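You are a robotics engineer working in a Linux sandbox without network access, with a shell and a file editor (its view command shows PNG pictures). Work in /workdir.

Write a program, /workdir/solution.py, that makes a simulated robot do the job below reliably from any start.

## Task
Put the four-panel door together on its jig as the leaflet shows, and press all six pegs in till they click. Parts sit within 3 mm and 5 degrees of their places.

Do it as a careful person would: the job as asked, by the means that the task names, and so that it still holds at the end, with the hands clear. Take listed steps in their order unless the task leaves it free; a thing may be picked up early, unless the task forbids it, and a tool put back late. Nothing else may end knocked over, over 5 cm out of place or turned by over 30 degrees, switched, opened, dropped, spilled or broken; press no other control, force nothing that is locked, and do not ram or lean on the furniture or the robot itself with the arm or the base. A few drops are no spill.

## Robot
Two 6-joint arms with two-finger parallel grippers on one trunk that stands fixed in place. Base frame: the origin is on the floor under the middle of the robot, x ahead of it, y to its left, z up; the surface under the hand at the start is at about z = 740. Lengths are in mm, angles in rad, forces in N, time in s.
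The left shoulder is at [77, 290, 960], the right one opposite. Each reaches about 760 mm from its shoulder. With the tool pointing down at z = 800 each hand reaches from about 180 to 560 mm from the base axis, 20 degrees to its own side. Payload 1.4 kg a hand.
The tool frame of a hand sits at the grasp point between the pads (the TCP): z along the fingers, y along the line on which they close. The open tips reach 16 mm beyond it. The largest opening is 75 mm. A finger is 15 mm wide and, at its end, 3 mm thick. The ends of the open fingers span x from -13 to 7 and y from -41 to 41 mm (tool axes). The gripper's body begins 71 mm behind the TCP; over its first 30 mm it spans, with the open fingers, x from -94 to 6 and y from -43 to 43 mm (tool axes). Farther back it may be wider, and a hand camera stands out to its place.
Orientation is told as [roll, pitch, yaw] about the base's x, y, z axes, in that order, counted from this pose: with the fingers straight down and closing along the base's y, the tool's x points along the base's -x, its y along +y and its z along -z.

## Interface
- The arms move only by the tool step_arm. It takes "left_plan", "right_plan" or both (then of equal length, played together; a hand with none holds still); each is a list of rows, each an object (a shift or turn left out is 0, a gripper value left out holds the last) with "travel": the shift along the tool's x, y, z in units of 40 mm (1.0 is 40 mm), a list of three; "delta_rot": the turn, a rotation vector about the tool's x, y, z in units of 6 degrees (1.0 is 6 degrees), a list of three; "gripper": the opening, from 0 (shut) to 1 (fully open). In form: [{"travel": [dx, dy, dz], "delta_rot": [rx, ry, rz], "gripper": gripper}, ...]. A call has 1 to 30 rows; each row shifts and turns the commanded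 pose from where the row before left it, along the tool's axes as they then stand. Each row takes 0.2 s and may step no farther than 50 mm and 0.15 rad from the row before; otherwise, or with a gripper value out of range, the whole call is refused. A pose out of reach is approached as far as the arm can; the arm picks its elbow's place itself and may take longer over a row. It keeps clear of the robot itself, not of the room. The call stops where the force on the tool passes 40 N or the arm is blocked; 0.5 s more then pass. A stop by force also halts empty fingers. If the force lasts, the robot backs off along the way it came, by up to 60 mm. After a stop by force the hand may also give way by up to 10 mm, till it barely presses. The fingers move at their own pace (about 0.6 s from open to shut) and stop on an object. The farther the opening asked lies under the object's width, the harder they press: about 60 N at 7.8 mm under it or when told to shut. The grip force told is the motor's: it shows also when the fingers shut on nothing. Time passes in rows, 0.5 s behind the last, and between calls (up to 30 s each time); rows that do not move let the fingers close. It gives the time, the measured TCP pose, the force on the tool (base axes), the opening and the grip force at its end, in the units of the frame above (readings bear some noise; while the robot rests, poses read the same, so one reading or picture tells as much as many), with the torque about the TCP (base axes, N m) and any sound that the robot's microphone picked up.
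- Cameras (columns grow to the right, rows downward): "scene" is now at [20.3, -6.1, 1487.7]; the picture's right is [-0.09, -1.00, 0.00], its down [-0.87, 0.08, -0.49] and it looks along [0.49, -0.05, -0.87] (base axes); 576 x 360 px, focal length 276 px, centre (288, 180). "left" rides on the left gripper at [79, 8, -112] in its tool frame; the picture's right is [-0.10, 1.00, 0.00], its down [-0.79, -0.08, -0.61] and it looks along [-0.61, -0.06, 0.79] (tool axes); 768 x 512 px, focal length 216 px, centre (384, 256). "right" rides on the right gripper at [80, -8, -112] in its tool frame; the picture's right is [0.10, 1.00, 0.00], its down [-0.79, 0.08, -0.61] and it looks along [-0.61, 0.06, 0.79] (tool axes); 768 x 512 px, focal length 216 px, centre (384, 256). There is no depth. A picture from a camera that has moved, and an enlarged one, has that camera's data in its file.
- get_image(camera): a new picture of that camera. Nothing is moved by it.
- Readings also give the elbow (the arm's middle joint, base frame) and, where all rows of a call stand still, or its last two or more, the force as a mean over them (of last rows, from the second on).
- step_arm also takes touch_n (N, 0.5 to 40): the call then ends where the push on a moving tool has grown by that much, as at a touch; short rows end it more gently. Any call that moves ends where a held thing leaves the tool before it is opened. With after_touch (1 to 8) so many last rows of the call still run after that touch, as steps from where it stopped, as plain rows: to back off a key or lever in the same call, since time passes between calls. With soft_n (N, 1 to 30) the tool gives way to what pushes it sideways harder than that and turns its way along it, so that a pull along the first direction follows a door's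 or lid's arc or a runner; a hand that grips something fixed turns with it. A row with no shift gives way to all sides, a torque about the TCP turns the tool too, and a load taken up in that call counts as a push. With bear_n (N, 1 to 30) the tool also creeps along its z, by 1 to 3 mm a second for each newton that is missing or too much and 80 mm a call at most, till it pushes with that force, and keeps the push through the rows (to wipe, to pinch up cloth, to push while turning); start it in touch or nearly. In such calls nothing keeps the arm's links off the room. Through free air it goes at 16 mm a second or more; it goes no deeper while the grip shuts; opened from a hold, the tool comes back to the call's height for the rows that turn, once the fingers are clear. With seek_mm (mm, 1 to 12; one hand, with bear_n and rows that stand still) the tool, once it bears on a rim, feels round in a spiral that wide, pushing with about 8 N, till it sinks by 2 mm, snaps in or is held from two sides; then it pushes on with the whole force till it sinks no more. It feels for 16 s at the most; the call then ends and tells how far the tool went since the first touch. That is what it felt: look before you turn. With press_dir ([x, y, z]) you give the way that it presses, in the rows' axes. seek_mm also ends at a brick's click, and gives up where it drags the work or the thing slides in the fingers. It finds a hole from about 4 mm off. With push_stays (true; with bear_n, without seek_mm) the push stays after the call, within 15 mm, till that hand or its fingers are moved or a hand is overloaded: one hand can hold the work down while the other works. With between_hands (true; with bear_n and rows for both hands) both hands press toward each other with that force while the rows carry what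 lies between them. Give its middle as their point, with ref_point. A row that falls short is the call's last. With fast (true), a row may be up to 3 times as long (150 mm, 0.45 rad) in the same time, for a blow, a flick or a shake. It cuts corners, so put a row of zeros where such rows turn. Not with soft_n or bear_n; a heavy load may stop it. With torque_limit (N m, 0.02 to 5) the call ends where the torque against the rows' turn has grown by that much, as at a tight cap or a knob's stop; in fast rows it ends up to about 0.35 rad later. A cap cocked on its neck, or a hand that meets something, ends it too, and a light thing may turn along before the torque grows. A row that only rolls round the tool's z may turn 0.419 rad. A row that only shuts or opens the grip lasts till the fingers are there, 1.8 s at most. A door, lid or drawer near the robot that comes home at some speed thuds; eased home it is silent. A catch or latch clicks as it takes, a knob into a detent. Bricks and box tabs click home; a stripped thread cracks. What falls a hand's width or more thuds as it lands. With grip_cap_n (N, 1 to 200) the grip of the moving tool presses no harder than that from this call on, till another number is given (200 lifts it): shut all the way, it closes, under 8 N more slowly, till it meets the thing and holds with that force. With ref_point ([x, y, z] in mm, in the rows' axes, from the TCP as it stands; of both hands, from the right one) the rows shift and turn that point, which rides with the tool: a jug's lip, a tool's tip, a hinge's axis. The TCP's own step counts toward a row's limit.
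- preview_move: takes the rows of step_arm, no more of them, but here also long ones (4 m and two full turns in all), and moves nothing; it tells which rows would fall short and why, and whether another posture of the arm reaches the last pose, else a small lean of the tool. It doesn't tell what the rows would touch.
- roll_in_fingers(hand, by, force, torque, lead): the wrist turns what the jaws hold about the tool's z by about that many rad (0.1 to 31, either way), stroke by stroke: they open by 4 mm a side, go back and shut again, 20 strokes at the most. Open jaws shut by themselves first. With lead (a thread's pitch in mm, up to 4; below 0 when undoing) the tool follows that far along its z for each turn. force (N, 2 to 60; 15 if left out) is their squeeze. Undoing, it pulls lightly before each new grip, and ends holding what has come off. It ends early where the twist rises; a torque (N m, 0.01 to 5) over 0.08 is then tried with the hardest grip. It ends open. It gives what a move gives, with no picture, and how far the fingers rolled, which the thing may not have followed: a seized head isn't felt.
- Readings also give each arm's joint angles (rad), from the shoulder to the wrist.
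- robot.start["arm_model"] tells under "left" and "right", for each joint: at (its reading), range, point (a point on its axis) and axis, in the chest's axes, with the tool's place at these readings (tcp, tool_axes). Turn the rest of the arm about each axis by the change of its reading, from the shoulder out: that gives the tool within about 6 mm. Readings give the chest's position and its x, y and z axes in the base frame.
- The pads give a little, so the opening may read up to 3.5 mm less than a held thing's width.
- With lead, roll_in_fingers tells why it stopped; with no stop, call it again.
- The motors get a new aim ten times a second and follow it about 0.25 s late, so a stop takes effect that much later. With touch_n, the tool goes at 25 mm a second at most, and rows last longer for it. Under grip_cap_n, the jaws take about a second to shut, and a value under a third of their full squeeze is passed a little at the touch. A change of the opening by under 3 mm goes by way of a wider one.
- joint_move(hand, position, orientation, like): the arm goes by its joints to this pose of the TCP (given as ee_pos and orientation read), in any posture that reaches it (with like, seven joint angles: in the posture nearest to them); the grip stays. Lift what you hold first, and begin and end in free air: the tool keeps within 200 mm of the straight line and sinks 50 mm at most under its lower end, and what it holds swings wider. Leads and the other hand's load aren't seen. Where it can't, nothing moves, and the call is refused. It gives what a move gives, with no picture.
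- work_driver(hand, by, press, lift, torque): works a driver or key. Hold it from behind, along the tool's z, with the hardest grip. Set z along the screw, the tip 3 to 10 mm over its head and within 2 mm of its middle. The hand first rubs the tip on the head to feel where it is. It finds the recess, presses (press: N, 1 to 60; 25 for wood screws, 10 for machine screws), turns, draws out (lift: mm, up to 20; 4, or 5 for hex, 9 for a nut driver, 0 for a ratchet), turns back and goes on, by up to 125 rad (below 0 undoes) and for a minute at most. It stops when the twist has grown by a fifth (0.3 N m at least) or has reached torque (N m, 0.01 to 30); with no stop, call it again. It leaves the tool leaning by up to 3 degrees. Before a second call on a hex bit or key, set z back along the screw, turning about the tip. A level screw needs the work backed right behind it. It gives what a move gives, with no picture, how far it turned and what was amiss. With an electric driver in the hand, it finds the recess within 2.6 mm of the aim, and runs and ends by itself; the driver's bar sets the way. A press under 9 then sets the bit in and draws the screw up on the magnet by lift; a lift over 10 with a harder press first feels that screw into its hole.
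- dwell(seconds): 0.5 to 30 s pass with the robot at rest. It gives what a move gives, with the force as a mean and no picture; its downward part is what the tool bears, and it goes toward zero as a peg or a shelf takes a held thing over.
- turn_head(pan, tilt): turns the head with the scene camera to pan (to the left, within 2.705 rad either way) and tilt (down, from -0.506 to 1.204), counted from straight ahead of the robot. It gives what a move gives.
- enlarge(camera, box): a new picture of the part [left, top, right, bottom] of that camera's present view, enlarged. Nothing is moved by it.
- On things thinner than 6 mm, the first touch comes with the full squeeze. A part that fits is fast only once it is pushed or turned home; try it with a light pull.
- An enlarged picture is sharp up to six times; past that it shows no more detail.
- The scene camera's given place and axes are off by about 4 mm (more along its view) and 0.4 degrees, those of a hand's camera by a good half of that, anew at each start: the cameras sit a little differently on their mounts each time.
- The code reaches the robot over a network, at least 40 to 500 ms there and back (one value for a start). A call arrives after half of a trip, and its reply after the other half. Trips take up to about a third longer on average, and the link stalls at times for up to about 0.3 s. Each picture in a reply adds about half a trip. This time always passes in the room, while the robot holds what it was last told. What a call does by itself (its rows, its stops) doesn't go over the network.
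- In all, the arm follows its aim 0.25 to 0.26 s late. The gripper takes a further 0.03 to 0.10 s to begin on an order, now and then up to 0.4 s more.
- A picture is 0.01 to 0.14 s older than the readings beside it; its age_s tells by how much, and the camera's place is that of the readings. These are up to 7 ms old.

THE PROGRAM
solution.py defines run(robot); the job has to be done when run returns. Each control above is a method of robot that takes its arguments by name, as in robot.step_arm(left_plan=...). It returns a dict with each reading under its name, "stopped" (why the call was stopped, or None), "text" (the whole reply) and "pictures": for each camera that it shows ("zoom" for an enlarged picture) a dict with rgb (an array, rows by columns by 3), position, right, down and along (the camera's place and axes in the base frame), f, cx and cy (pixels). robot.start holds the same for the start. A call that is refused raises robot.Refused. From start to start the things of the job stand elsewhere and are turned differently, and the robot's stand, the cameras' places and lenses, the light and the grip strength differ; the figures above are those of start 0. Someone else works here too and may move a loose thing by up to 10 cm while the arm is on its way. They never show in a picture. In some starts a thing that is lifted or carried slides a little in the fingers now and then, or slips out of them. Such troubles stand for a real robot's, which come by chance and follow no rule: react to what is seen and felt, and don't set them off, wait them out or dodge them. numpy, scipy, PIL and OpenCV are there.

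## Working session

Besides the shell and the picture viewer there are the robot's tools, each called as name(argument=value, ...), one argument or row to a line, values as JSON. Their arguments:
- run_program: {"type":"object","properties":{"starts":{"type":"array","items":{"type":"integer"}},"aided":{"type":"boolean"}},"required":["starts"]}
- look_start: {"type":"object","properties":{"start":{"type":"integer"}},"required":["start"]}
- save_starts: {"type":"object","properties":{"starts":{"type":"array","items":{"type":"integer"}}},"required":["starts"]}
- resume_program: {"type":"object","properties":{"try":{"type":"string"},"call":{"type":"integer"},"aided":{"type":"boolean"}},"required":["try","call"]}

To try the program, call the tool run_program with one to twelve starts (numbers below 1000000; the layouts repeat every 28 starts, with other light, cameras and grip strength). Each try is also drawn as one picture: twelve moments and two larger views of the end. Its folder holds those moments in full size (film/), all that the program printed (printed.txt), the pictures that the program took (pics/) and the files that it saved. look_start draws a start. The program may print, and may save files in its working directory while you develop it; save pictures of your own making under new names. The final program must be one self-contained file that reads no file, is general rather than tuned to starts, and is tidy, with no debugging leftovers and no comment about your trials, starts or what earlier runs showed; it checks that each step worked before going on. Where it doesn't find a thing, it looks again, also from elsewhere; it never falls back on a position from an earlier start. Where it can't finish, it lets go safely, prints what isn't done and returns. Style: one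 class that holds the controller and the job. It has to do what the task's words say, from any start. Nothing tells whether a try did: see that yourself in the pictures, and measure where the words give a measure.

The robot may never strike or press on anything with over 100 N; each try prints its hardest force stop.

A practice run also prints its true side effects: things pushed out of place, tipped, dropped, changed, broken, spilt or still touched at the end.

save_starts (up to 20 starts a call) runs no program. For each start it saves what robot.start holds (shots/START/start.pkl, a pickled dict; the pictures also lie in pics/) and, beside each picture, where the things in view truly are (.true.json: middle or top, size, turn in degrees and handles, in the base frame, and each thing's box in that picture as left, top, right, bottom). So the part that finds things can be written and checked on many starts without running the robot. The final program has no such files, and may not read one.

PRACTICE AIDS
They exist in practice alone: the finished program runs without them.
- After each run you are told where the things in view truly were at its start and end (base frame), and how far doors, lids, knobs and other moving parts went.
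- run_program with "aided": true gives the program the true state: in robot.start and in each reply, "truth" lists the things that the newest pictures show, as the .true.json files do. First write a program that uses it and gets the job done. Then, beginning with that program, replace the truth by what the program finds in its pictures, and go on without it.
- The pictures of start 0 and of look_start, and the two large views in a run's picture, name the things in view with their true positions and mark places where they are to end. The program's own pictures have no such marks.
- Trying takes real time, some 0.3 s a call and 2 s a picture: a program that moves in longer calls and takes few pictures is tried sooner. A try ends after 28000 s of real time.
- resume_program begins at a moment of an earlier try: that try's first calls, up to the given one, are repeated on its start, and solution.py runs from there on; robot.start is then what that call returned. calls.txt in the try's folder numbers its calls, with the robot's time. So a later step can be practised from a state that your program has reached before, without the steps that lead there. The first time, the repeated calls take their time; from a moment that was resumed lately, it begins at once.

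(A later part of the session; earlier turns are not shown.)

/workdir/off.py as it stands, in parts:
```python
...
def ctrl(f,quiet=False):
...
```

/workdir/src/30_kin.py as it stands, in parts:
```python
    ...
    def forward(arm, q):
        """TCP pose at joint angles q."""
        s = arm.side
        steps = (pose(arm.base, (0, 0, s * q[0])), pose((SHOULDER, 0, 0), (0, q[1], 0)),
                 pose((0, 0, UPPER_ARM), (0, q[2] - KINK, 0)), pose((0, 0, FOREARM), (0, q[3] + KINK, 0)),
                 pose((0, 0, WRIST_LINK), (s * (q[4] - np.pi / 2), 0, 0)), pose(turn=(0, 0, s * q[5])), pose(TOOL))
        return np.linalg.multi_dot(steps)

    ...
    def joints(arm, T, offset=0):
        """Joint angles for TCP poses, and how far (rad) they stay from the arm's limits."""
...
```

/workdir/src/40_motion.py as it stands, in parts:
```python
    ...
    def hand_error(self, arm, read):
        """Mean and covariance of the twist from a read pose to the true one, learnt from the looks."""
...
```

```bash
cd /workdir && grep -v "look\|cpu\|checkpoint" runs/044_start1019/log.txt | cut -c1-170 | sed -n 38,135p
```

```text
[96] stroke 1.7 [729.1 423.8 614.6 459.4] 8 7 1.33
[101] lowered [-1.6  1.7 -2.4 -0.   0.2  0.1]
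[102] pushed [ 3.   2.2  4.5  0.1 -0.8  0.1]
[112] found ra(41.5 468.6 0.0 | 0.0 0.0 47.4) 0.94 113 114
[112] found mu(-64.8 -393.0 0.0 | 0.0 0.0 101.9) 0.94 219 219
[112] found st(-65.9 192.2 0.0 | 0.0 0.0 93.3) 0.93 452 575
[112] found mu(-212.6 -291.9 0.0 | 0.0 0.0 133.2) 0.93 337 338
[112] found pa(144.9 -95.0 0.0 | 0.0 0.0 147.8) 0.92 106 106
[112] found pa(-283.8 -420.4 0.0 | 0.0 0.0 70.0) 0.91 106 107
[112] found pa(57.4 -383.7 0.0 | 0.0 0.0 20.5) 0.91 212 212
[112] found pa(-99.6 -294.6 0.0 | 0.0 0.0 75.8) 0.91 378 378
[112] stroked [646.2 522.2] 48 [-2.3  3.7] 3
[117] grooves [0.9, 0.18]
[117] route ('rail', -55.7, -112.0) 4.110161221278466 left [646.2 521.1] [-8.   0.  19.9] [ 0.6  0.  -0.8] False
[134] rail ra(-58.4 -112.6 10.2 | 0.8 0.9 -0.2) 0.7
[138] ===== panel
[138] route ('panel', -22.7, -56) 2.7037895803854552 right [ 507.4 -241.6] [ 0.   0.  20.7] [-0.  -0.5 -0.9] False
[151] play [-132.7    0.5    8. ] [-133.  -114.8    8. ] 5.059505496057454
[154] between pa(-145.4 -56.3 8.3 | 0.1 -0.5 0.0) ra(-56.9 0.8 8.0 | 0.0 0.0 -0.3) ra(-56.7 -113.7 8.0 | 0.0 0.0 0.8)
[156] entered pa(-114.4 -55.5 8.8 | -0.0 0.4 0.3) ra(-57.0 1.4 8.0 | 0.0 0.0 -0.9) ra(-56.6 -113.7 8.0 | 0.0 0.0 0.8)
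[158] push left [ 0.  -0.6 -0.8] 7.166786701815878
[165] pushed pa(-22.9 -57.4 8.0 | 0.0 0.0 -0.3) ra(-57.7 -114.8 8.0 | 0.0 0.0 1.8) ra(-56.8 0.6 8.0 | 0.0 0.0 -0.6) ra(-55.9 112.9 8.0 | 0.0 0.0 -0.4)
[165] ===== panel
[165] route None 6.667411584302835 right [ 324.  -367.9] [ 0.   0.  20.7] [-0.  -0.3 -1. ] (array([340.,   0.]), np.float64(-2.617993877991495))
[182] route ('panel', -22.7, 56) 2.333333333333333 left [339.3  -2.6] [ 0.   0.  20.7] [ 0.   0.3 -1. ] False
[194] play [-133.     0.8    8. ] [-132.6  113.1    8. ] 2.126516096075491
[197] between pa(-145.0 57.8 9.6 | 0.1 0.2 0.0) ra(-57.0 -0.3 8.0 | 0.0 0.0 -0.1) ra(-56.2 113.0 8.0 | 0.0 0.0 -0.9)
[199] entered pa(-113.2 55.7 9.2 | -0.1 0.4 0.1) ra(-56.8 -1.0 8.0 | 0.0 0.0 0.6) ra(-56.4 112.3 8.0 | 0.0 0.0 0.0)
[201] push left [ 0.  -0.5 -0.9] 1.765903314429639
[207] pushed pa(-22.7 55.1 8.0 | 0.0 0.0 -0.3) ra(-57.1 -115.7 8.0 | 0.0 0.0 2.5) ra(-57.1 -1.4 8.0 | 0.0 0.0 0.7) ra(-56.3 112.6 8.0 | 0.0 0.0 -0.2)
[207] ===== muntin
[207] route ('muntin', -55.7, -56) 3.2271745364463946 right [ 542.9 -341. ] [ 0.   0.  20.4] [-0.  -0.6 -0.8] False
[222] play [-133.5   -0.3    8. ] [-133.7 -115.9    8. ] 5.461887619511842
[225] between mu(-123.5 -58.0 8.2 | 0.1 -0.0 0.1) ra(-57.1 0.0 8.0 | 0.0 0.0 -0.3) ra(-57.1 -114.4 8.0 | 0.0 0.0 1.1)
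[227] entered mu(-92.0 -55.7 8.2 | 0.4 0.3 0.1) ra(-56.7 1.0 8.0 | 0.0 0.0 -1.2) ra(-56.6 -113.0 8.0 | 0.0 0.0 0.1)
[229] push right [-0.   0.6 -0.8] 3.863624133695864
[235] pushed mu(-55.2 -55.5 8.0 | 0.0 0.0 -0.0) ra(-56.4 -112.7 8.0 | 0.0 0.0 0.2) ra(-57.2 1.6 8.0 | 0.0 0.0 -1.4) ra(-56.3 112.6 8.0 | 0.0 0.0 -0.2)
[235] ===== muntin
[235] route None 6.666666666666666 right [ 394.7 -239.4] [ 0.   0.  20.7] [-0.  -0.3 -1. ] (array([340.,   0.]), np.float64(2.0943951023931953))
[251] route ('muntin', -55.7, 56) 2.333333333333333 left [339.7   1. ] [ 0.   0.  20.7] [-0.  -0.3 -1. ] False
[266] play [-132.9    1.7    8. ] [-132.9  112.8    8. ] 0.814168390705575
[269] between mu(-121.5 58.8 9.2 | 0.1 -0.2 -0.3) ra(-56.7 -0.6 8.0 | 0.0 0.0 0.1) ra(-56.5 113.0 8.0 | 0.0 0.0 -0.6)
[271] entered mu(-90.7 56.0 9.2 | -0.2 0.4 0.0) ra(-56.4 -1.9 8.0 | 0.0 0.0 1.1) ra(-56.4 112.7 8.0 | 0.0 0.0 -0.4)
[273] push left [ 0.  -0.4 -0.9] 1.4042956528317174
[279] pushed mu(-54.7 56.7 8.0 | 0.0 0.0 0.4) ra(-56.4 -112.7 8.0 | 0.0 0.0 0.2) ra(-56.8 -1.8 8.0 | 0.0 0.0 0.9) ra(-56.3 112.6 8.0 | 0.0 0.0 -0.3)
[279] ===== panel
[279] stroke 1.5 [ 703.4 -268.6  647.1 -318.2] 16 6 1.08
[279] chart right False 1.5
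[279] stroke 1.5 [ 703.4 -268.6  647.1 -318.2] 16 6 1.08
[285] lowered [-0.2 -1.2 -1.5 -0.1 -0.1 -0.2]
[286] pushed [ 2.7  0.7  2.9 -0.  -0.7  0.2]
[296] found st(-65.8 192.3 0.0 | 0.0 0.0 93.3) 0.93 457 566
[296] found pa(144.7 -94.9 0.0 | 0.0 0.0 147.7) 0.92 106 106
[296] found pa(37.0 -414.7 0.0 | 0.0 0.0 43.1) 0.91 166 172
[296] stroked [ 645.  -361.1] 43 [-3.4  3.5] -8
[296] route ('panel', -88.7, -56) 4.288204589344417 right [ 645.  -361.1] [ 0.   0.  20.4] [-0.  -0.6 -0.8] False
[311] play [-132.6   -1.1    8. ] [-133.  -113.5    8. ] 2.2330854456176326
[314] between pa(-148.6 -59.7 8.4 | 0.1 0.1 0.1) ra(-56.3 -0.6 8.0 | 0.0 0.0 0.0) ra(-56.9 -114.6 8.0 | 0.0 0.0 1.5)
[316] entered pa(-121.7 -57.9 9.3 | 0.1 2.0 0.4) ra(-57.1 -0.1 8.0 | 0.0 0.0 -0.4) ra(-56.8 -114.5 8.0 | 0.0 0.0 1.3)
[318] push right [-0.   0.5 -0.9] 1.5430020169612098
[324] pushed pa(-93.8 -55.3 8.0 | 0.0 0.0 2.5) ra(-56.8 -114.2 8.0 | 0.0 0.0 1.5) ra(-57.1 0.7 8.0 | 0.0 0.0 -1.0) ra(-56.3 112.6 8.0 | 0.0 0.0 -0.3)
[324] push right [-0.   0.5 -0.9] 1.6111256570434827
[330] pushed pa(-88.2 -54.5 8.0 | 0.0 0.0 0.3) ra(-56.6 -114.0 8.0 | 0.0 0.0 1.4) ra(-56.8 1.4 8.0 | 0.0 0.0 -1.4) ra(-56.3 112.6 8.0 | 0.0 0.0 -0.3)
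[330] ===== panel
[330] stroke 11.8 [797.2  13.5 772.3 -23.9] -34 1 1.35
[330] chart left True 12.3
[330] stroke 6.4 [741.3  39.  776.5 -27.2] 28 3 3.03
[330] chart right True 6.9
[330] route None 10.215548129267365 left [540.3 245.2] [ 0.   0.  20.7] [ 0.   0.3 -1. ] (array([340.,   0.]), np.float64(3.141592653589793))
[348] route None 5.882214795934033 right [343.1  -3.2] [  0.  110.   19.3] [-0.  -0.7 -0.7] False
[368] found pa(144.3 -94.9 0.0 | 0.0 0.0 147.8) 0.92 107 107
[368] stroked [751.3 -41. ] 148 [0. 0.] 0
[368] stroke 6.1 [752.7  45.5 742.2 -28.7] 28 3 3.44
[373] lowered [ 3.3  2.2  7.6  0.5 -0.8 -0. ]
[374] pushed [ 5.1  5.5  4.8  1.1 -1.7  0.8]
[384] found pa(156.2 -117.6 0.0 | 0.0 0.0 121.7) 0.92 110 110
[384] stroked [763.1 -63.7] 122 [11.1 33.7] -35
[384] stroke 6.2 [779.9   9.1 773.6 -35.5] 28 1 1.46
[389] lowered [ 4.5  1.9  5.5  0.5 -1.1  0. ]
[390] pushed [ 4.4  5.7  4.6  1.2 -1.4  0.7]
[400] found pa(162.0 -138.2 0.0 | 0.0 0.0 118.4) 0.92 132 132
[400] stroked [769.  -84.2] 119 [9.9 9. ] 1
[400] stroke 6.7 [814.1  -9.9 793.7 -50. ] 9 1 2.3
[405] lowered [ 3.4 -0.2  4.4  0.2 -1.1  0.1]
[406] pushed [ 5.1  5.5  3.9  1.1 -1.5  0.7]
[416] found pa(163.6 -150.1 0.0 | 0.0 0.0 99.2) 0.91 134 134
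[416] stroked [770.6 -96.1] 99 [17.2 17.3] -18
[416] stroke 7.9 [ 774.4 -149.3  742.5 -117.6] 9 4 1.68
[421] lowered [ 4.7  1.5  4.7  0.3 -1.3  0.2]
[422] pushed [ 7.  -1.1  3.2 -0.2 -1.7 -0.6]
[432] found pa(163.1 -130.1 0.0 | 0.0 0.0 73.3) 0.89 79 79
[432] stroked [770.  -76.1] 73 [9.6 1.9] 0
[432] stroke 7.4 [833.9  -7.6 799.9 -74.4] 9 0 1.93
[437] lowered [ 2.8  2.3  4.8  0.2 -0.7  0.1]
[438] pushed [ 4.1  8.1  3.6  1.3 -1.2  1. ]
[440] STOPPED stopped in row 20 (right hand): the held thing left the tool; the commanded pose is now the measured one
[440] lost st(-160.0 -510.1 102.8 | 4.0 -1.6 96.1)
[440] SETBACK the stile slipped out of the right hand
```

```bash
cd /workdir && grep -n -B8 -A1 "missed the" runs/044_start1031/log.txt runs/043_start207/log.txt | cut -c1-210; grep -h SETBACK runs/04[34]_start*/log.txt | sed 's/^\[[0-9]*\] //' | sort | uniq -c | sort -rn
```

```text
runs/044_start1031/log.txt-132-[226] look right ok [ 0.9  0.  -1. ] [ 0.   0.1 -0.1] ji:360/367 ra:107/113 ra:59/68 mu:52/54 mu:95/101
runs/044_start1031/log.txt-133-[226] pushed mu(-54.4 -55.2 8.0 | 0.0 0.0 -0.2) ra(-56.4 -114.9 8.0 | 0.0 0.0 2.4) ra(-56.5 3.0 8.0 | 0.0 0.0 -1.6) ra(-57.0 113.9 8.0 | 0.0 0.0 -1.4)
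runs/044_start1031/log.txt-134-[226] checkpoint 07 t=408
runs/044_start1031/log.txt-135-[226] cpu 77 wall 657
runs/044_start1031/log.txt-136-[226] ===== muntin
runs/044_start1031/log.txt-137-[226] route None 12.552224890683572 left [672.3  46.3] [ 0.  30.  19.3] [-0.  -0.7 -0.7] (array([300.,   0.]), np.float64(0.0))
runs/044_start1031/log.txt-138-[229] look left ok [0.9 2.2 0.8] [ 0.2 -0.5  0.2] ji:221/306 pe:33/46 pe:26/47 ra:21/90 ra:31/37 mu:10/10 pa:24/25 ra:15/15 pa:39/44 mu:95/96
runs/044_start1031/log.txt-139-[231] look left ok [0.4 0.3 0.4] [-0.1 -0.  -0. ] ji:119/204 pe:27/37 pe:21/36 ra:43/72 ra:18/20 pa:38/42 ra:9/11 pa:33/41 mu:52/54
runs/044_start1031/log.txt:140:[233] SETBACK the fingers missed the muntin
runs/044_start1031/log.txt-141-[244] found st(-60.5 225.0 0.0 | 0.0 0.0 108.5) 0.94 245 354
runs/044_start1031/log.txt-142-[244] found pa(89.8 -451.4 0.0 | 0.0 0.0 175.2) 0.93 106 106
runs/044_start1031/log.txt-143-[244] found mu(111.3 43.8 0.0 | 0.0 0.0 32.6) 0.9 103 103
runs/044_start1031/log.txt-144-[244] found pa(77.7 -281.8 0.0 | 0.0 0.0 156.1) 0.89 212 212
runs/044_start1031/log.txt-145-[244] route None 12.558650143881444 left [672.5  48.1] [ 0.  30.  19.3] [-0.  -0.7 -0.7] (array([300.,   0.]), np.float64(0.0))
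runs/044_start1031/log.txt-146-[246] look left ok [-0.3  0.3 -0.3] [ 0.   0.1 -0. ] ji:239/310 pe:39/47 pe:29/47 ra:36/88 ra:34/42 mu:9/10 pa:23/23 ra:14/15 pa:39/43 mu:93/94
runs/044_start1031/log.txt-147-[248] look left ok [-0.2  0.2  0.1] [-0.  -0.1 -0.1] ji:111/181 pe:30/35 pe:24/35 ra:25/50 ra:17/21 pa:29/31 ra:11/14 pa:36/42 mu:44/48
runs/044_start1031/log.txt:148:[250] SETBACK the fingers missed the muntin
runs/044_start1031/log.txt-149-[261] found st(-60.4 225.4 0.0 | 0.0 0.0 108.5) 0.94 249 370
--
runs/043_start207/log.txt-269-[415] pushed [ 7.3  4.4  8.   1.  -2.3  0.7]
runs/043_start207/log.txt-270-[425] found pa(118.5 -229.4 0.0 | 0.0 0.0 126.4) 0.91 212 212
runs/043_start207/log.txt-271-[425] stroked [ 721.7 -180.8] 126 [14.9 16.3] 10
runs/043_start207/log.txt-272-[427] look right ok [-0.5  0.4  0.7] [-0.3  0.2  0.1] ji:125/192 ra:37/50 pe:33/45 pe:31/45 ra:45/64 ra:55/79 mu:29/30 pa:24/30 pa:21/33 st*:24/28
runs/043_start207/log.txt-273-[431] look right ok [ 1.  -0.8 -0.1] [-0.  -0.1 -0.3] ji:150/236 ra:48/50 pe:29/45 pe:29/45 ra:48/66 ra:52/79 mu:28/29 pa:38/42 pa:23/36 st:89/92
runs/043_start207/log.txt-274-[431] route None 11.799214854458954 right [ 721.7 -180.8] [ 0.  34.  19.3] [-0.  -0.7 -0.7] (array([ 340., -200.]), np.float64(3.141592653589793))
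runs/043_start207/log.txt-275-[433] look right ok [-0.6 -0.3  1.6] [-0.1  0.   0.1] ji:247/323 ra:54/55 pe:31/50 pe:30/47 pe:26/47 ra:1/25 ra:30/41 pa:22/28 pa:106/106
runs/043_start207/log.txt-276-[435] look right ok [ 0.3 -1.  -0. ] [-0.3 -0.  -0.1] ji:90/134 ra:51/56 pe:17/20 pe:28/45 pe:36/43 ra:0/22 ra:14/25 pa:13/13 pa:100/100
runs/043_start207/log.txt:277:[437] SETBACK the fingers missed the panel
runs/043_start207/log.txt-278-[448] found st(-262.7 -48.8 0.0 | 0.0 0.0 0.9) 0.95 152 194
      9 SETBACK the peg isn't where it was
      8 SETBACK the stile isn't where it was
      5 SETBACK the stile slipped out of the right hand
      3 SETBACK the panel slipped out of the right hand
      2 SETBACK the rail slipped out of the left hand
      2 SETBACK the rail isn't where it was
      2 SETBACK the panel lies differently
      2 SETBACK the panel isn't where it was
      2 SETBACK the fingers missed the peg
      2 SETBACK the fingers missed the muntin
      1 SETBACK the stile doesn't go home
      1 SETBACK the rail doesn't go home
      1 SETBACK the muntin slipped out of the right hand
      1 SETBACK the muntin isn't where it was
      1 SETBACK the fingers missed the panel
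```

```bash
cd /workdir && cat > t53.py <<'E'
from off import *
for d,ns in (('runs/044_start1031',range(229,275)),('runs/043_start207',range(433,462))):
    c=ctrl(sorted(glob.glob(d+'/cp_*.pkl'))[6],True)
    for r in np.loadtxt(d+'/joints.txt'):
        if int(r[0]) in ns:
            arm=c.arms['right' if r[1]>0 else 'left']
            A,B=c.forward(arm,r[3:9]),c.forward(arm,r[9:15])
            print(int(r[0]),arm.name,'cmd',A[:3,3],'read',B[:3,3],B[:3,2],'F',r[15:18],'room %.2f'%c.joints(arm,B)[1],'err',c.hand_error(arm,B)[0]*(1,1,1,57,57,57))
E
python3 t53.py; sed -n 149,175p runs/044_start1031/log.txt | cut -c1-200
```

```text
230 left cmd [647.2  68.4 787.8] read [657.8  79.8 791.2] [ 0.4 -0.6 -0.7] F [-0.7  0.9  1.6] room 0.05 err [ 5.  -3.2 -1.3  2.8 -2.8  0. ]
232 left cmd [646.6  65.2 758.8] read [660.1  75.9 772.7] [ 0.4 -0.7 -0.7] F [-1.7  0.2  1.7] room 0.05 err [ 4.9 -3.2 -1.3  2.8 -2.8  0.1]
233 left cmd [646.6  65.2 758.8] read [660.2  73.6 772.8] [ 0.4 -0.7 -0.7] F [0.1 0.3 2.3] room 0.04 err [ 5.  -3.3 -1.5  2.8 -2.8  0.1]
234 left cmd [646.6  65.2 758.8] read [660.2  73.3 772.5] [ 0.4 -0.7 -0.7] F [-0.4  0.8  2.2] room 0.04 err [ 5.  -3.3 -1.5  2.8 -2.8  0.1]
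235 left cmd [651.5  79.4 810.8] read [654.6  87.8 788.4] [ 0.3 -0.7 -0.7] F [ 1.2 -0.6 -1.5] room 0.06 err [ 5.  -3.1 -1.6  2.8 -2.8 -0. ]
236 left cmd [183.4 510.1 997.2] read [189.6 515.3 992.6] [-0. -0. -1.] F [1.3 0.8 0.4] room 0.13 err [-1.2  4.8  1.2  2.9  0.9 -2.5]
245 left cmd [643.4  67.2 827.1] read [646.5  79.9 821.2] [ 0.3 -0.6 -0.7] F [-2.8  0.8  0.3] room 0.05 err [ 5.2 -3.1 -1.5  2.8 -2.8 -0.1]
247 left cmd [649.8  65.3 785.5] read [654.4  76.5 782.6] [ 0.3 -0.6 -0.7] F [-2.2  0.9  0.4] room 0.04 err [ 5.1 -3.2 -1.5  2.8 -2.8 -0. ]
249 left cmd [652.2  64.5 774.7] read [659.8  75.1 773.6] [ 0.4 -0.6 -0.7] F [-0.5  1.1  2.1] room 0.05 err [ 4.9 -3.2 -1.3  2.8 -2.8  0.1]
250 left cmd [652.2  64.5 774.7] read [661.1  73.8 773.2] [ 0.4 -0.6 -0.7] F [-0.1 -0.1  0.4] room 0.05 err [ 4.9 -3.2 -1.2  2.8 -2.8  0.1]
251 left cmd [652.2  64.5 774.7] read [660.3  73.6 773.3] [ 0.4 -0.6 -0.7] F [-1.5  0.9  1. ] room 0.05 err [ 4.9 -3.2 -1.2  2.8 -2.8  0.1]
252 left cmd [652.   82.5 813.2] read [654.   88.2 793.1] [ 0.4 -0.6 -0.7] F [-0.4  0.2  0.2] room 0.07 err [ 4.9 -3.  -1.3  2.8 -2.8 -0. ]
253 left cmd [183.1 508.3 997.8] read [190.2 514.8 992. ] [-0.  -0.1 -1. ] F [ 0.6  0.4 -0.2] room 0.12 err [-1.2  4.8  1.1  2.9  0.9 -2.5]
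262 left cmd [642.   65.  829.3] read [650.3  76.6 830.3] [ 0.4 -0.6 -0.7] F [ 1.6 -1.1  0.1] room 0.06 err [ 5.2 -3.2 -1.2  2.8 -2.8  0. ]
264 left cmd [645.8  63.9 782.6] read [652.6  75.8 783.7] [ 0.3 -0.6 -0.7] F [-2.6  0.2  0.4] room 0.05 err [ 5.  -3.1 -1.4  2.8 -2.8 -0. ]
266 left cmd [646.   64.  759.9] read [652.8  75.5 760.5] [ 0.3 -0.6 -0.7] F [-2.2  0.6  1.5] room 0.06 err [ 4.9 -3.1 -1.4  2.8 -2.8 -0. ]
267 left cmd [642.   62.1 758.2] read [650.3  73.7 755.6] [ 0.3 -0.6 -0.7] F [0.4 1.7 3.1] room 0.07 err [ 4.8 -3.1 -1.4  2.8 -2.8 -0. ]
268 left cmd [640.5  62.  761.3] read [650.3  73.8 756.3] [ 0.3 -0.6 -0.7] F [ 3.6 -0.7 -0.4] room 0.07 err [ 4.8 -3.1 -1.4  2.8 -2.8 -0. ]
269 left cmd [639.   61.8 763.9] read [647.4  73.5 756.8] [ 0.3 -0.6 -0.7] F [2.5 0.8 0.1] room 0.07 err [ 4.8 -3.  -1.5  2.8 -2.8 -0.1]
270 left cmd [639.   61.8 763.9] read [647.2  73.4 755.9] [ 0.3 -0.6 -0.7] F [0.  0.  0.7] room 0.07 err [ 4.8 -3.  -1.5  2.8 -2.8 -0.1]
272 left cmd [283.5  31.3 779.7] read [292.5  37.1 774.1] [-0.1 -0.7 -0.7] F [-0.9  0.2  0.4] room 0.37 err [ 6.  -2.8  0.6  1.5 -4.2 -0.3]
274 left cmd [285.7  26.6 755.5] read [295.3  31.6 755.3] [-0.1 -0.7 -0.7] F [-0.6  3.3  5.9] room 0.40 err [ 5.9 -3.   0.6  1.5 -4.2 -0.3]
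434 right cmd [ 696.4 -197.7  773.1] read [ 700.1 -196.   782.6] [ 0.6  0.4 -0.7] F [-2.8  0.2  0.4] room 0.07 err [-8.1 -2.8  4.1  0.5 -2.3 -0. ]
436 right cmd [ 697.8 -190.5  753.9] read [ 703.1 -190.4  768.1] [ 0.6  0.4 -0.7] F [0.8 0.4 0.3] room 0.03 err [-8.3 -2.9  3.8  0.5 -2.3 -0. ]
437 right cmd [ 697.8 -190.5  753.9] read [ 705.9 -186.6  766.8] [ 0.6  0.5 -0.7] F [-2.6 -0.6  1.3] room 0.03 err [-8.5 -3.   3.9  0.5 -2.3 -0. ]
438 right cmd [ 697.8 -190.5  753.9] read [ 706.2 -186.7  767.4] [ 0.6  0.5 -0.7] F [-0.5 -0.3  2. ] room 0.03 err [-8.5 -3.   3.9  0.5 -2.3 -0. ]
439 right cmd [ 700.3 -194.2  819.1] read [ 699.7 -190.   804.2] [ 0.6  0.5 -0.7] F [ 3.4  0.9 -0.9] room 0.09 err [-8.2 -2.9  4.6  0.5 -2.4 -0. ]
440 right cmd [ 189.6 -509.9  998.9] read [ 198.1 -511.4  997.1] [-0.  0. -1.] F [ 0.7 -1.9  0.8] room 0.11 err [-7.9 -9.5  1.  -1.7 -2.2 -0.3]
449 right cmd [ 690.7 -188.2  815.8] read [ 688.2 -189.4  818.8] [ 0.5  0.4 -0.7] F [-2.5 -0.5 -0.4] room 0.07 err [-7.7 -2.7  4.   0.5 -2.3 -0. ]
451 right cmd [ 693.6 -187.3  769.6] read [ 696.3 -184.2  779.8] [ 0.6  0.4 -0.7] F [ 3.2 -0.1  0.4] room 0.09 err [-8.  -2.5  4.3  0.5 -2.3 -0. ]
453 right cmd [ 704.2 -194.5  747.9] read [ 707.8 -186.3  759.4] [ 0.6  0.4 -0.7] F [ 2.8  0.6 -0.2] room 0.02 err [-8.4 -2.7  3.7  0.5 -2.3 -0. ]
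454 right cmd [ 702.2 -192.3  742.5] read [ 703.5 -186.3  751.5] [ 0.6  0.4 -0.7] F [ 1.5 -1.3  0.9] room 0.03 err [-8.3 -2.6  3.7  0.5 -2.3 -0. ]
455 right cmd [ 704.3 -190.1  745. ] read [ 697.8 -185.3  736.1] [ 0.5  0.4 -0.8] F [-1.9  0.1  0.2] room 0.01 err [-8.2 -2.6  3.3  0.5 -2.3 -0. ]
456 right cmd [ 704.3 -190.1  745. ] read [ 708.5 -185.1  750.3] [ 0.6  0.4 -0.7] F [-1.7 -0.7 -0.4] room 0.02 err [-8.4 -2.6  3.8  0.5 -2.3 -0. ]
458 right cmd [ 341.9 -222.3  776.3] read [ 345.1 -222.1  777.5] [-0.   0.7 -0.7] F [-0.6  0.4 -0.3] room 0.47 err [-5.  -4.1  2.1  0.2 -2.7 -0.4]
460 right cmd [ 340.5 -222.5  748.4] read [ 343.2 -221.7  752.9] [-0.   0.7 -0.7] F [-0.5 -0.2  3.3] room 0.46 err [-5.  -4.1  1.8  0.2 -2.7 -0.4]
461 right cmd [ 340.5 -222.5  748.4] read [ 346.2 -222.1  753. ] [-0.   0.7 -0.7] F [-0.2 -0.2  1.1] room 0.46 err [-5.  -4.1  1.9  0.2 -2.7 -0.4]
[261] found st(-60.4 225.4 0.0 | 0.0 0.0 108.5) 0.94 249 370
[261] found pa(89.9 -451.0 0.0 | 0.0 0.0 175.3) 0.93 106 106
[261] found mu(111.2 43.9 0.0 | 0.0 0.0 32.8) 0.89 102 102
[261] found pa(77.7 -281.4 0.0 | 0.0 0.0 156.1) 0.89 212 212
[261] route None 12.226685356178884 left [671.7  47.5] [ 0.  30.  19.3] [-0.  -0.7 -0.7] (array([300.,   0.]), np.float64(0.0))
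[263] look left ok [ 0.7  0.2 -0.4] [-0.1 -0.   0. ] ji:215/290 pe:38/49 pe:33/48 ra:20/87 ra:27/33 mu:10/11 pa:23/23 ra:13/13 pa:36/41 mu:95/96
[265] look left ok [-0.2  0.1  0.8] [ 0.1 -0.1  0. ] ji:111/189 pe:31/36 pe:23/37 ra:28/53 ra:18/21 pa:37/39 ra:11/14 pa:37/45 mu:48/51
[271] look left ok [-1.3  0.2 -0.7] [-0.1 -0.   0.2] ji:47/109 pe:0/12 pe:6/12 ra:9/11
[273] look left ok [-1.6  1.7 -0.4] [-0.1 -0.1  0.5] ji:85/128 pe:37/64 pe:29/64 pe:25/40 ra:32/56 ra:45/73 pa:13/29 mu*:10/11
[277] look left ok [-0.3 -0.  -0.3] [-0.1 -0.   0.1] ji:77/117 pe:38/64 pe:28/64 ra:19/49 ra:45/70 pa:7/18 mu:21/29
[277] route ('muntin', -55.7, 56) 2.333333333333333 left [297.9  -2.3] [ 0.   0.  20.7] [-0.  -0.3 -1. ] False
[279] look left ok [ 1.5  1.5 -0.3] [ 0.4 -0.1 -0.2] ji:211/227 ra:54/82 pe:30/30 pe:43/43 pe:43/43 ra:61/96 ra:75/85 mu:46/50 pa:45/45 pa:17/26 mu:97/98
[281] look left ok [ 0.3  0.8 -0.5] [-0. -0.  0.] ji:156/181 ra:32/52 pe:43/43 pe:37/43 ra:80/98 ra:73/79 mu:44/45 pa:44/45 mu:96/96
[287] look left ok [-0.7 -0.3  0. ] [-0.1 -0.1 -0. ] ji:130/161 ra:30/49 pe:42/43 pe:37/43 ra:84/100 ra:68/78 mu:43/44 pa:43/44 mu:54/54
[289] look left ok [1.1 0.4 0.8] [ 0.2 -0.   0.1] ji:372/387 ra:25/43 ra:14/18 ra:35/52 mu:42/42 pa:21/21 ra:108/108 pa:31/42 mu*:52/54
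[291] look left ok [-0.2  0.4 -0.7] [ 0.1 -0.1  0.1] ji:289/323 ra:7/26 ra:28/46 mu:38/38 pa:43/44 ra:104/114 pa:50/65 st:9/12 mu*:33/54
[291] play [-133.2    2.     8. ] [-133.   113.7    8. ] 1.504247420355938
[294] look left ok [-0.3 -0.6  0.9] [-0.1  0.   0.1] ji:307/339 ra:39/52 ra:96/104 pa:30/64 st:10/14 mu*:17/31
[294] between mu(-125.7 61.8 9.2 | 0.1 1.0 0.2) ra(-56.6 0.8 8.0 | 0.0 0.0 -0.3) ra(-56.8 114.5 8.0 | 0.0 0.0 -2.0)
[296] look left ok [-0.1 -0.3  0.6] [-0.2  0.2 -0.2] ji:310/352 ra:14/15 ra:24/28 ra:99/109 pa:22/41 st:13/16 mu*:7/13
[296] entered mu(-96.9 62.6 9.3 | 0.5 2.5 0.5) ra(-56.4 0.6 8.0 | 0.0 0.0 -0.2) ra(-57.0 116.0 8.0 | 0.0 0.0 -3.3)
[298] push left [ 0.  -0.3 -1. ] 1.219160474514239
[300] look left ok [0.7 0.2 0.7] [ 0.   0.2 -0. ] ji:387/421 ra:13/13 ra:20/28 mu:34/34 pa:21/21 ra:98/107 pa:17/24 st:9/12 mu:26/49
[304] look left ok [ 0.3  1.1 -1.6] [ 0.1  0.3 -0. ] ji:383/433 ra:49/55 pa:10/11 ra:103/109 st:20/31 mu:47/48
[304] pushed mu(-54.6 59.1 8.0 | 0.0 0.0 0.6) ra(-56.4 -114.9 8.0 | 0.0 0.0 2.4) ra(-56.5 0.5 8.0 | 0.0 0.0 -0.3) ra(-56.8 116.2 8.0 | 0.0 0.0 -3.6)
[304] checkpoint 08 t=566
[304] cpu 126 wall 986
```

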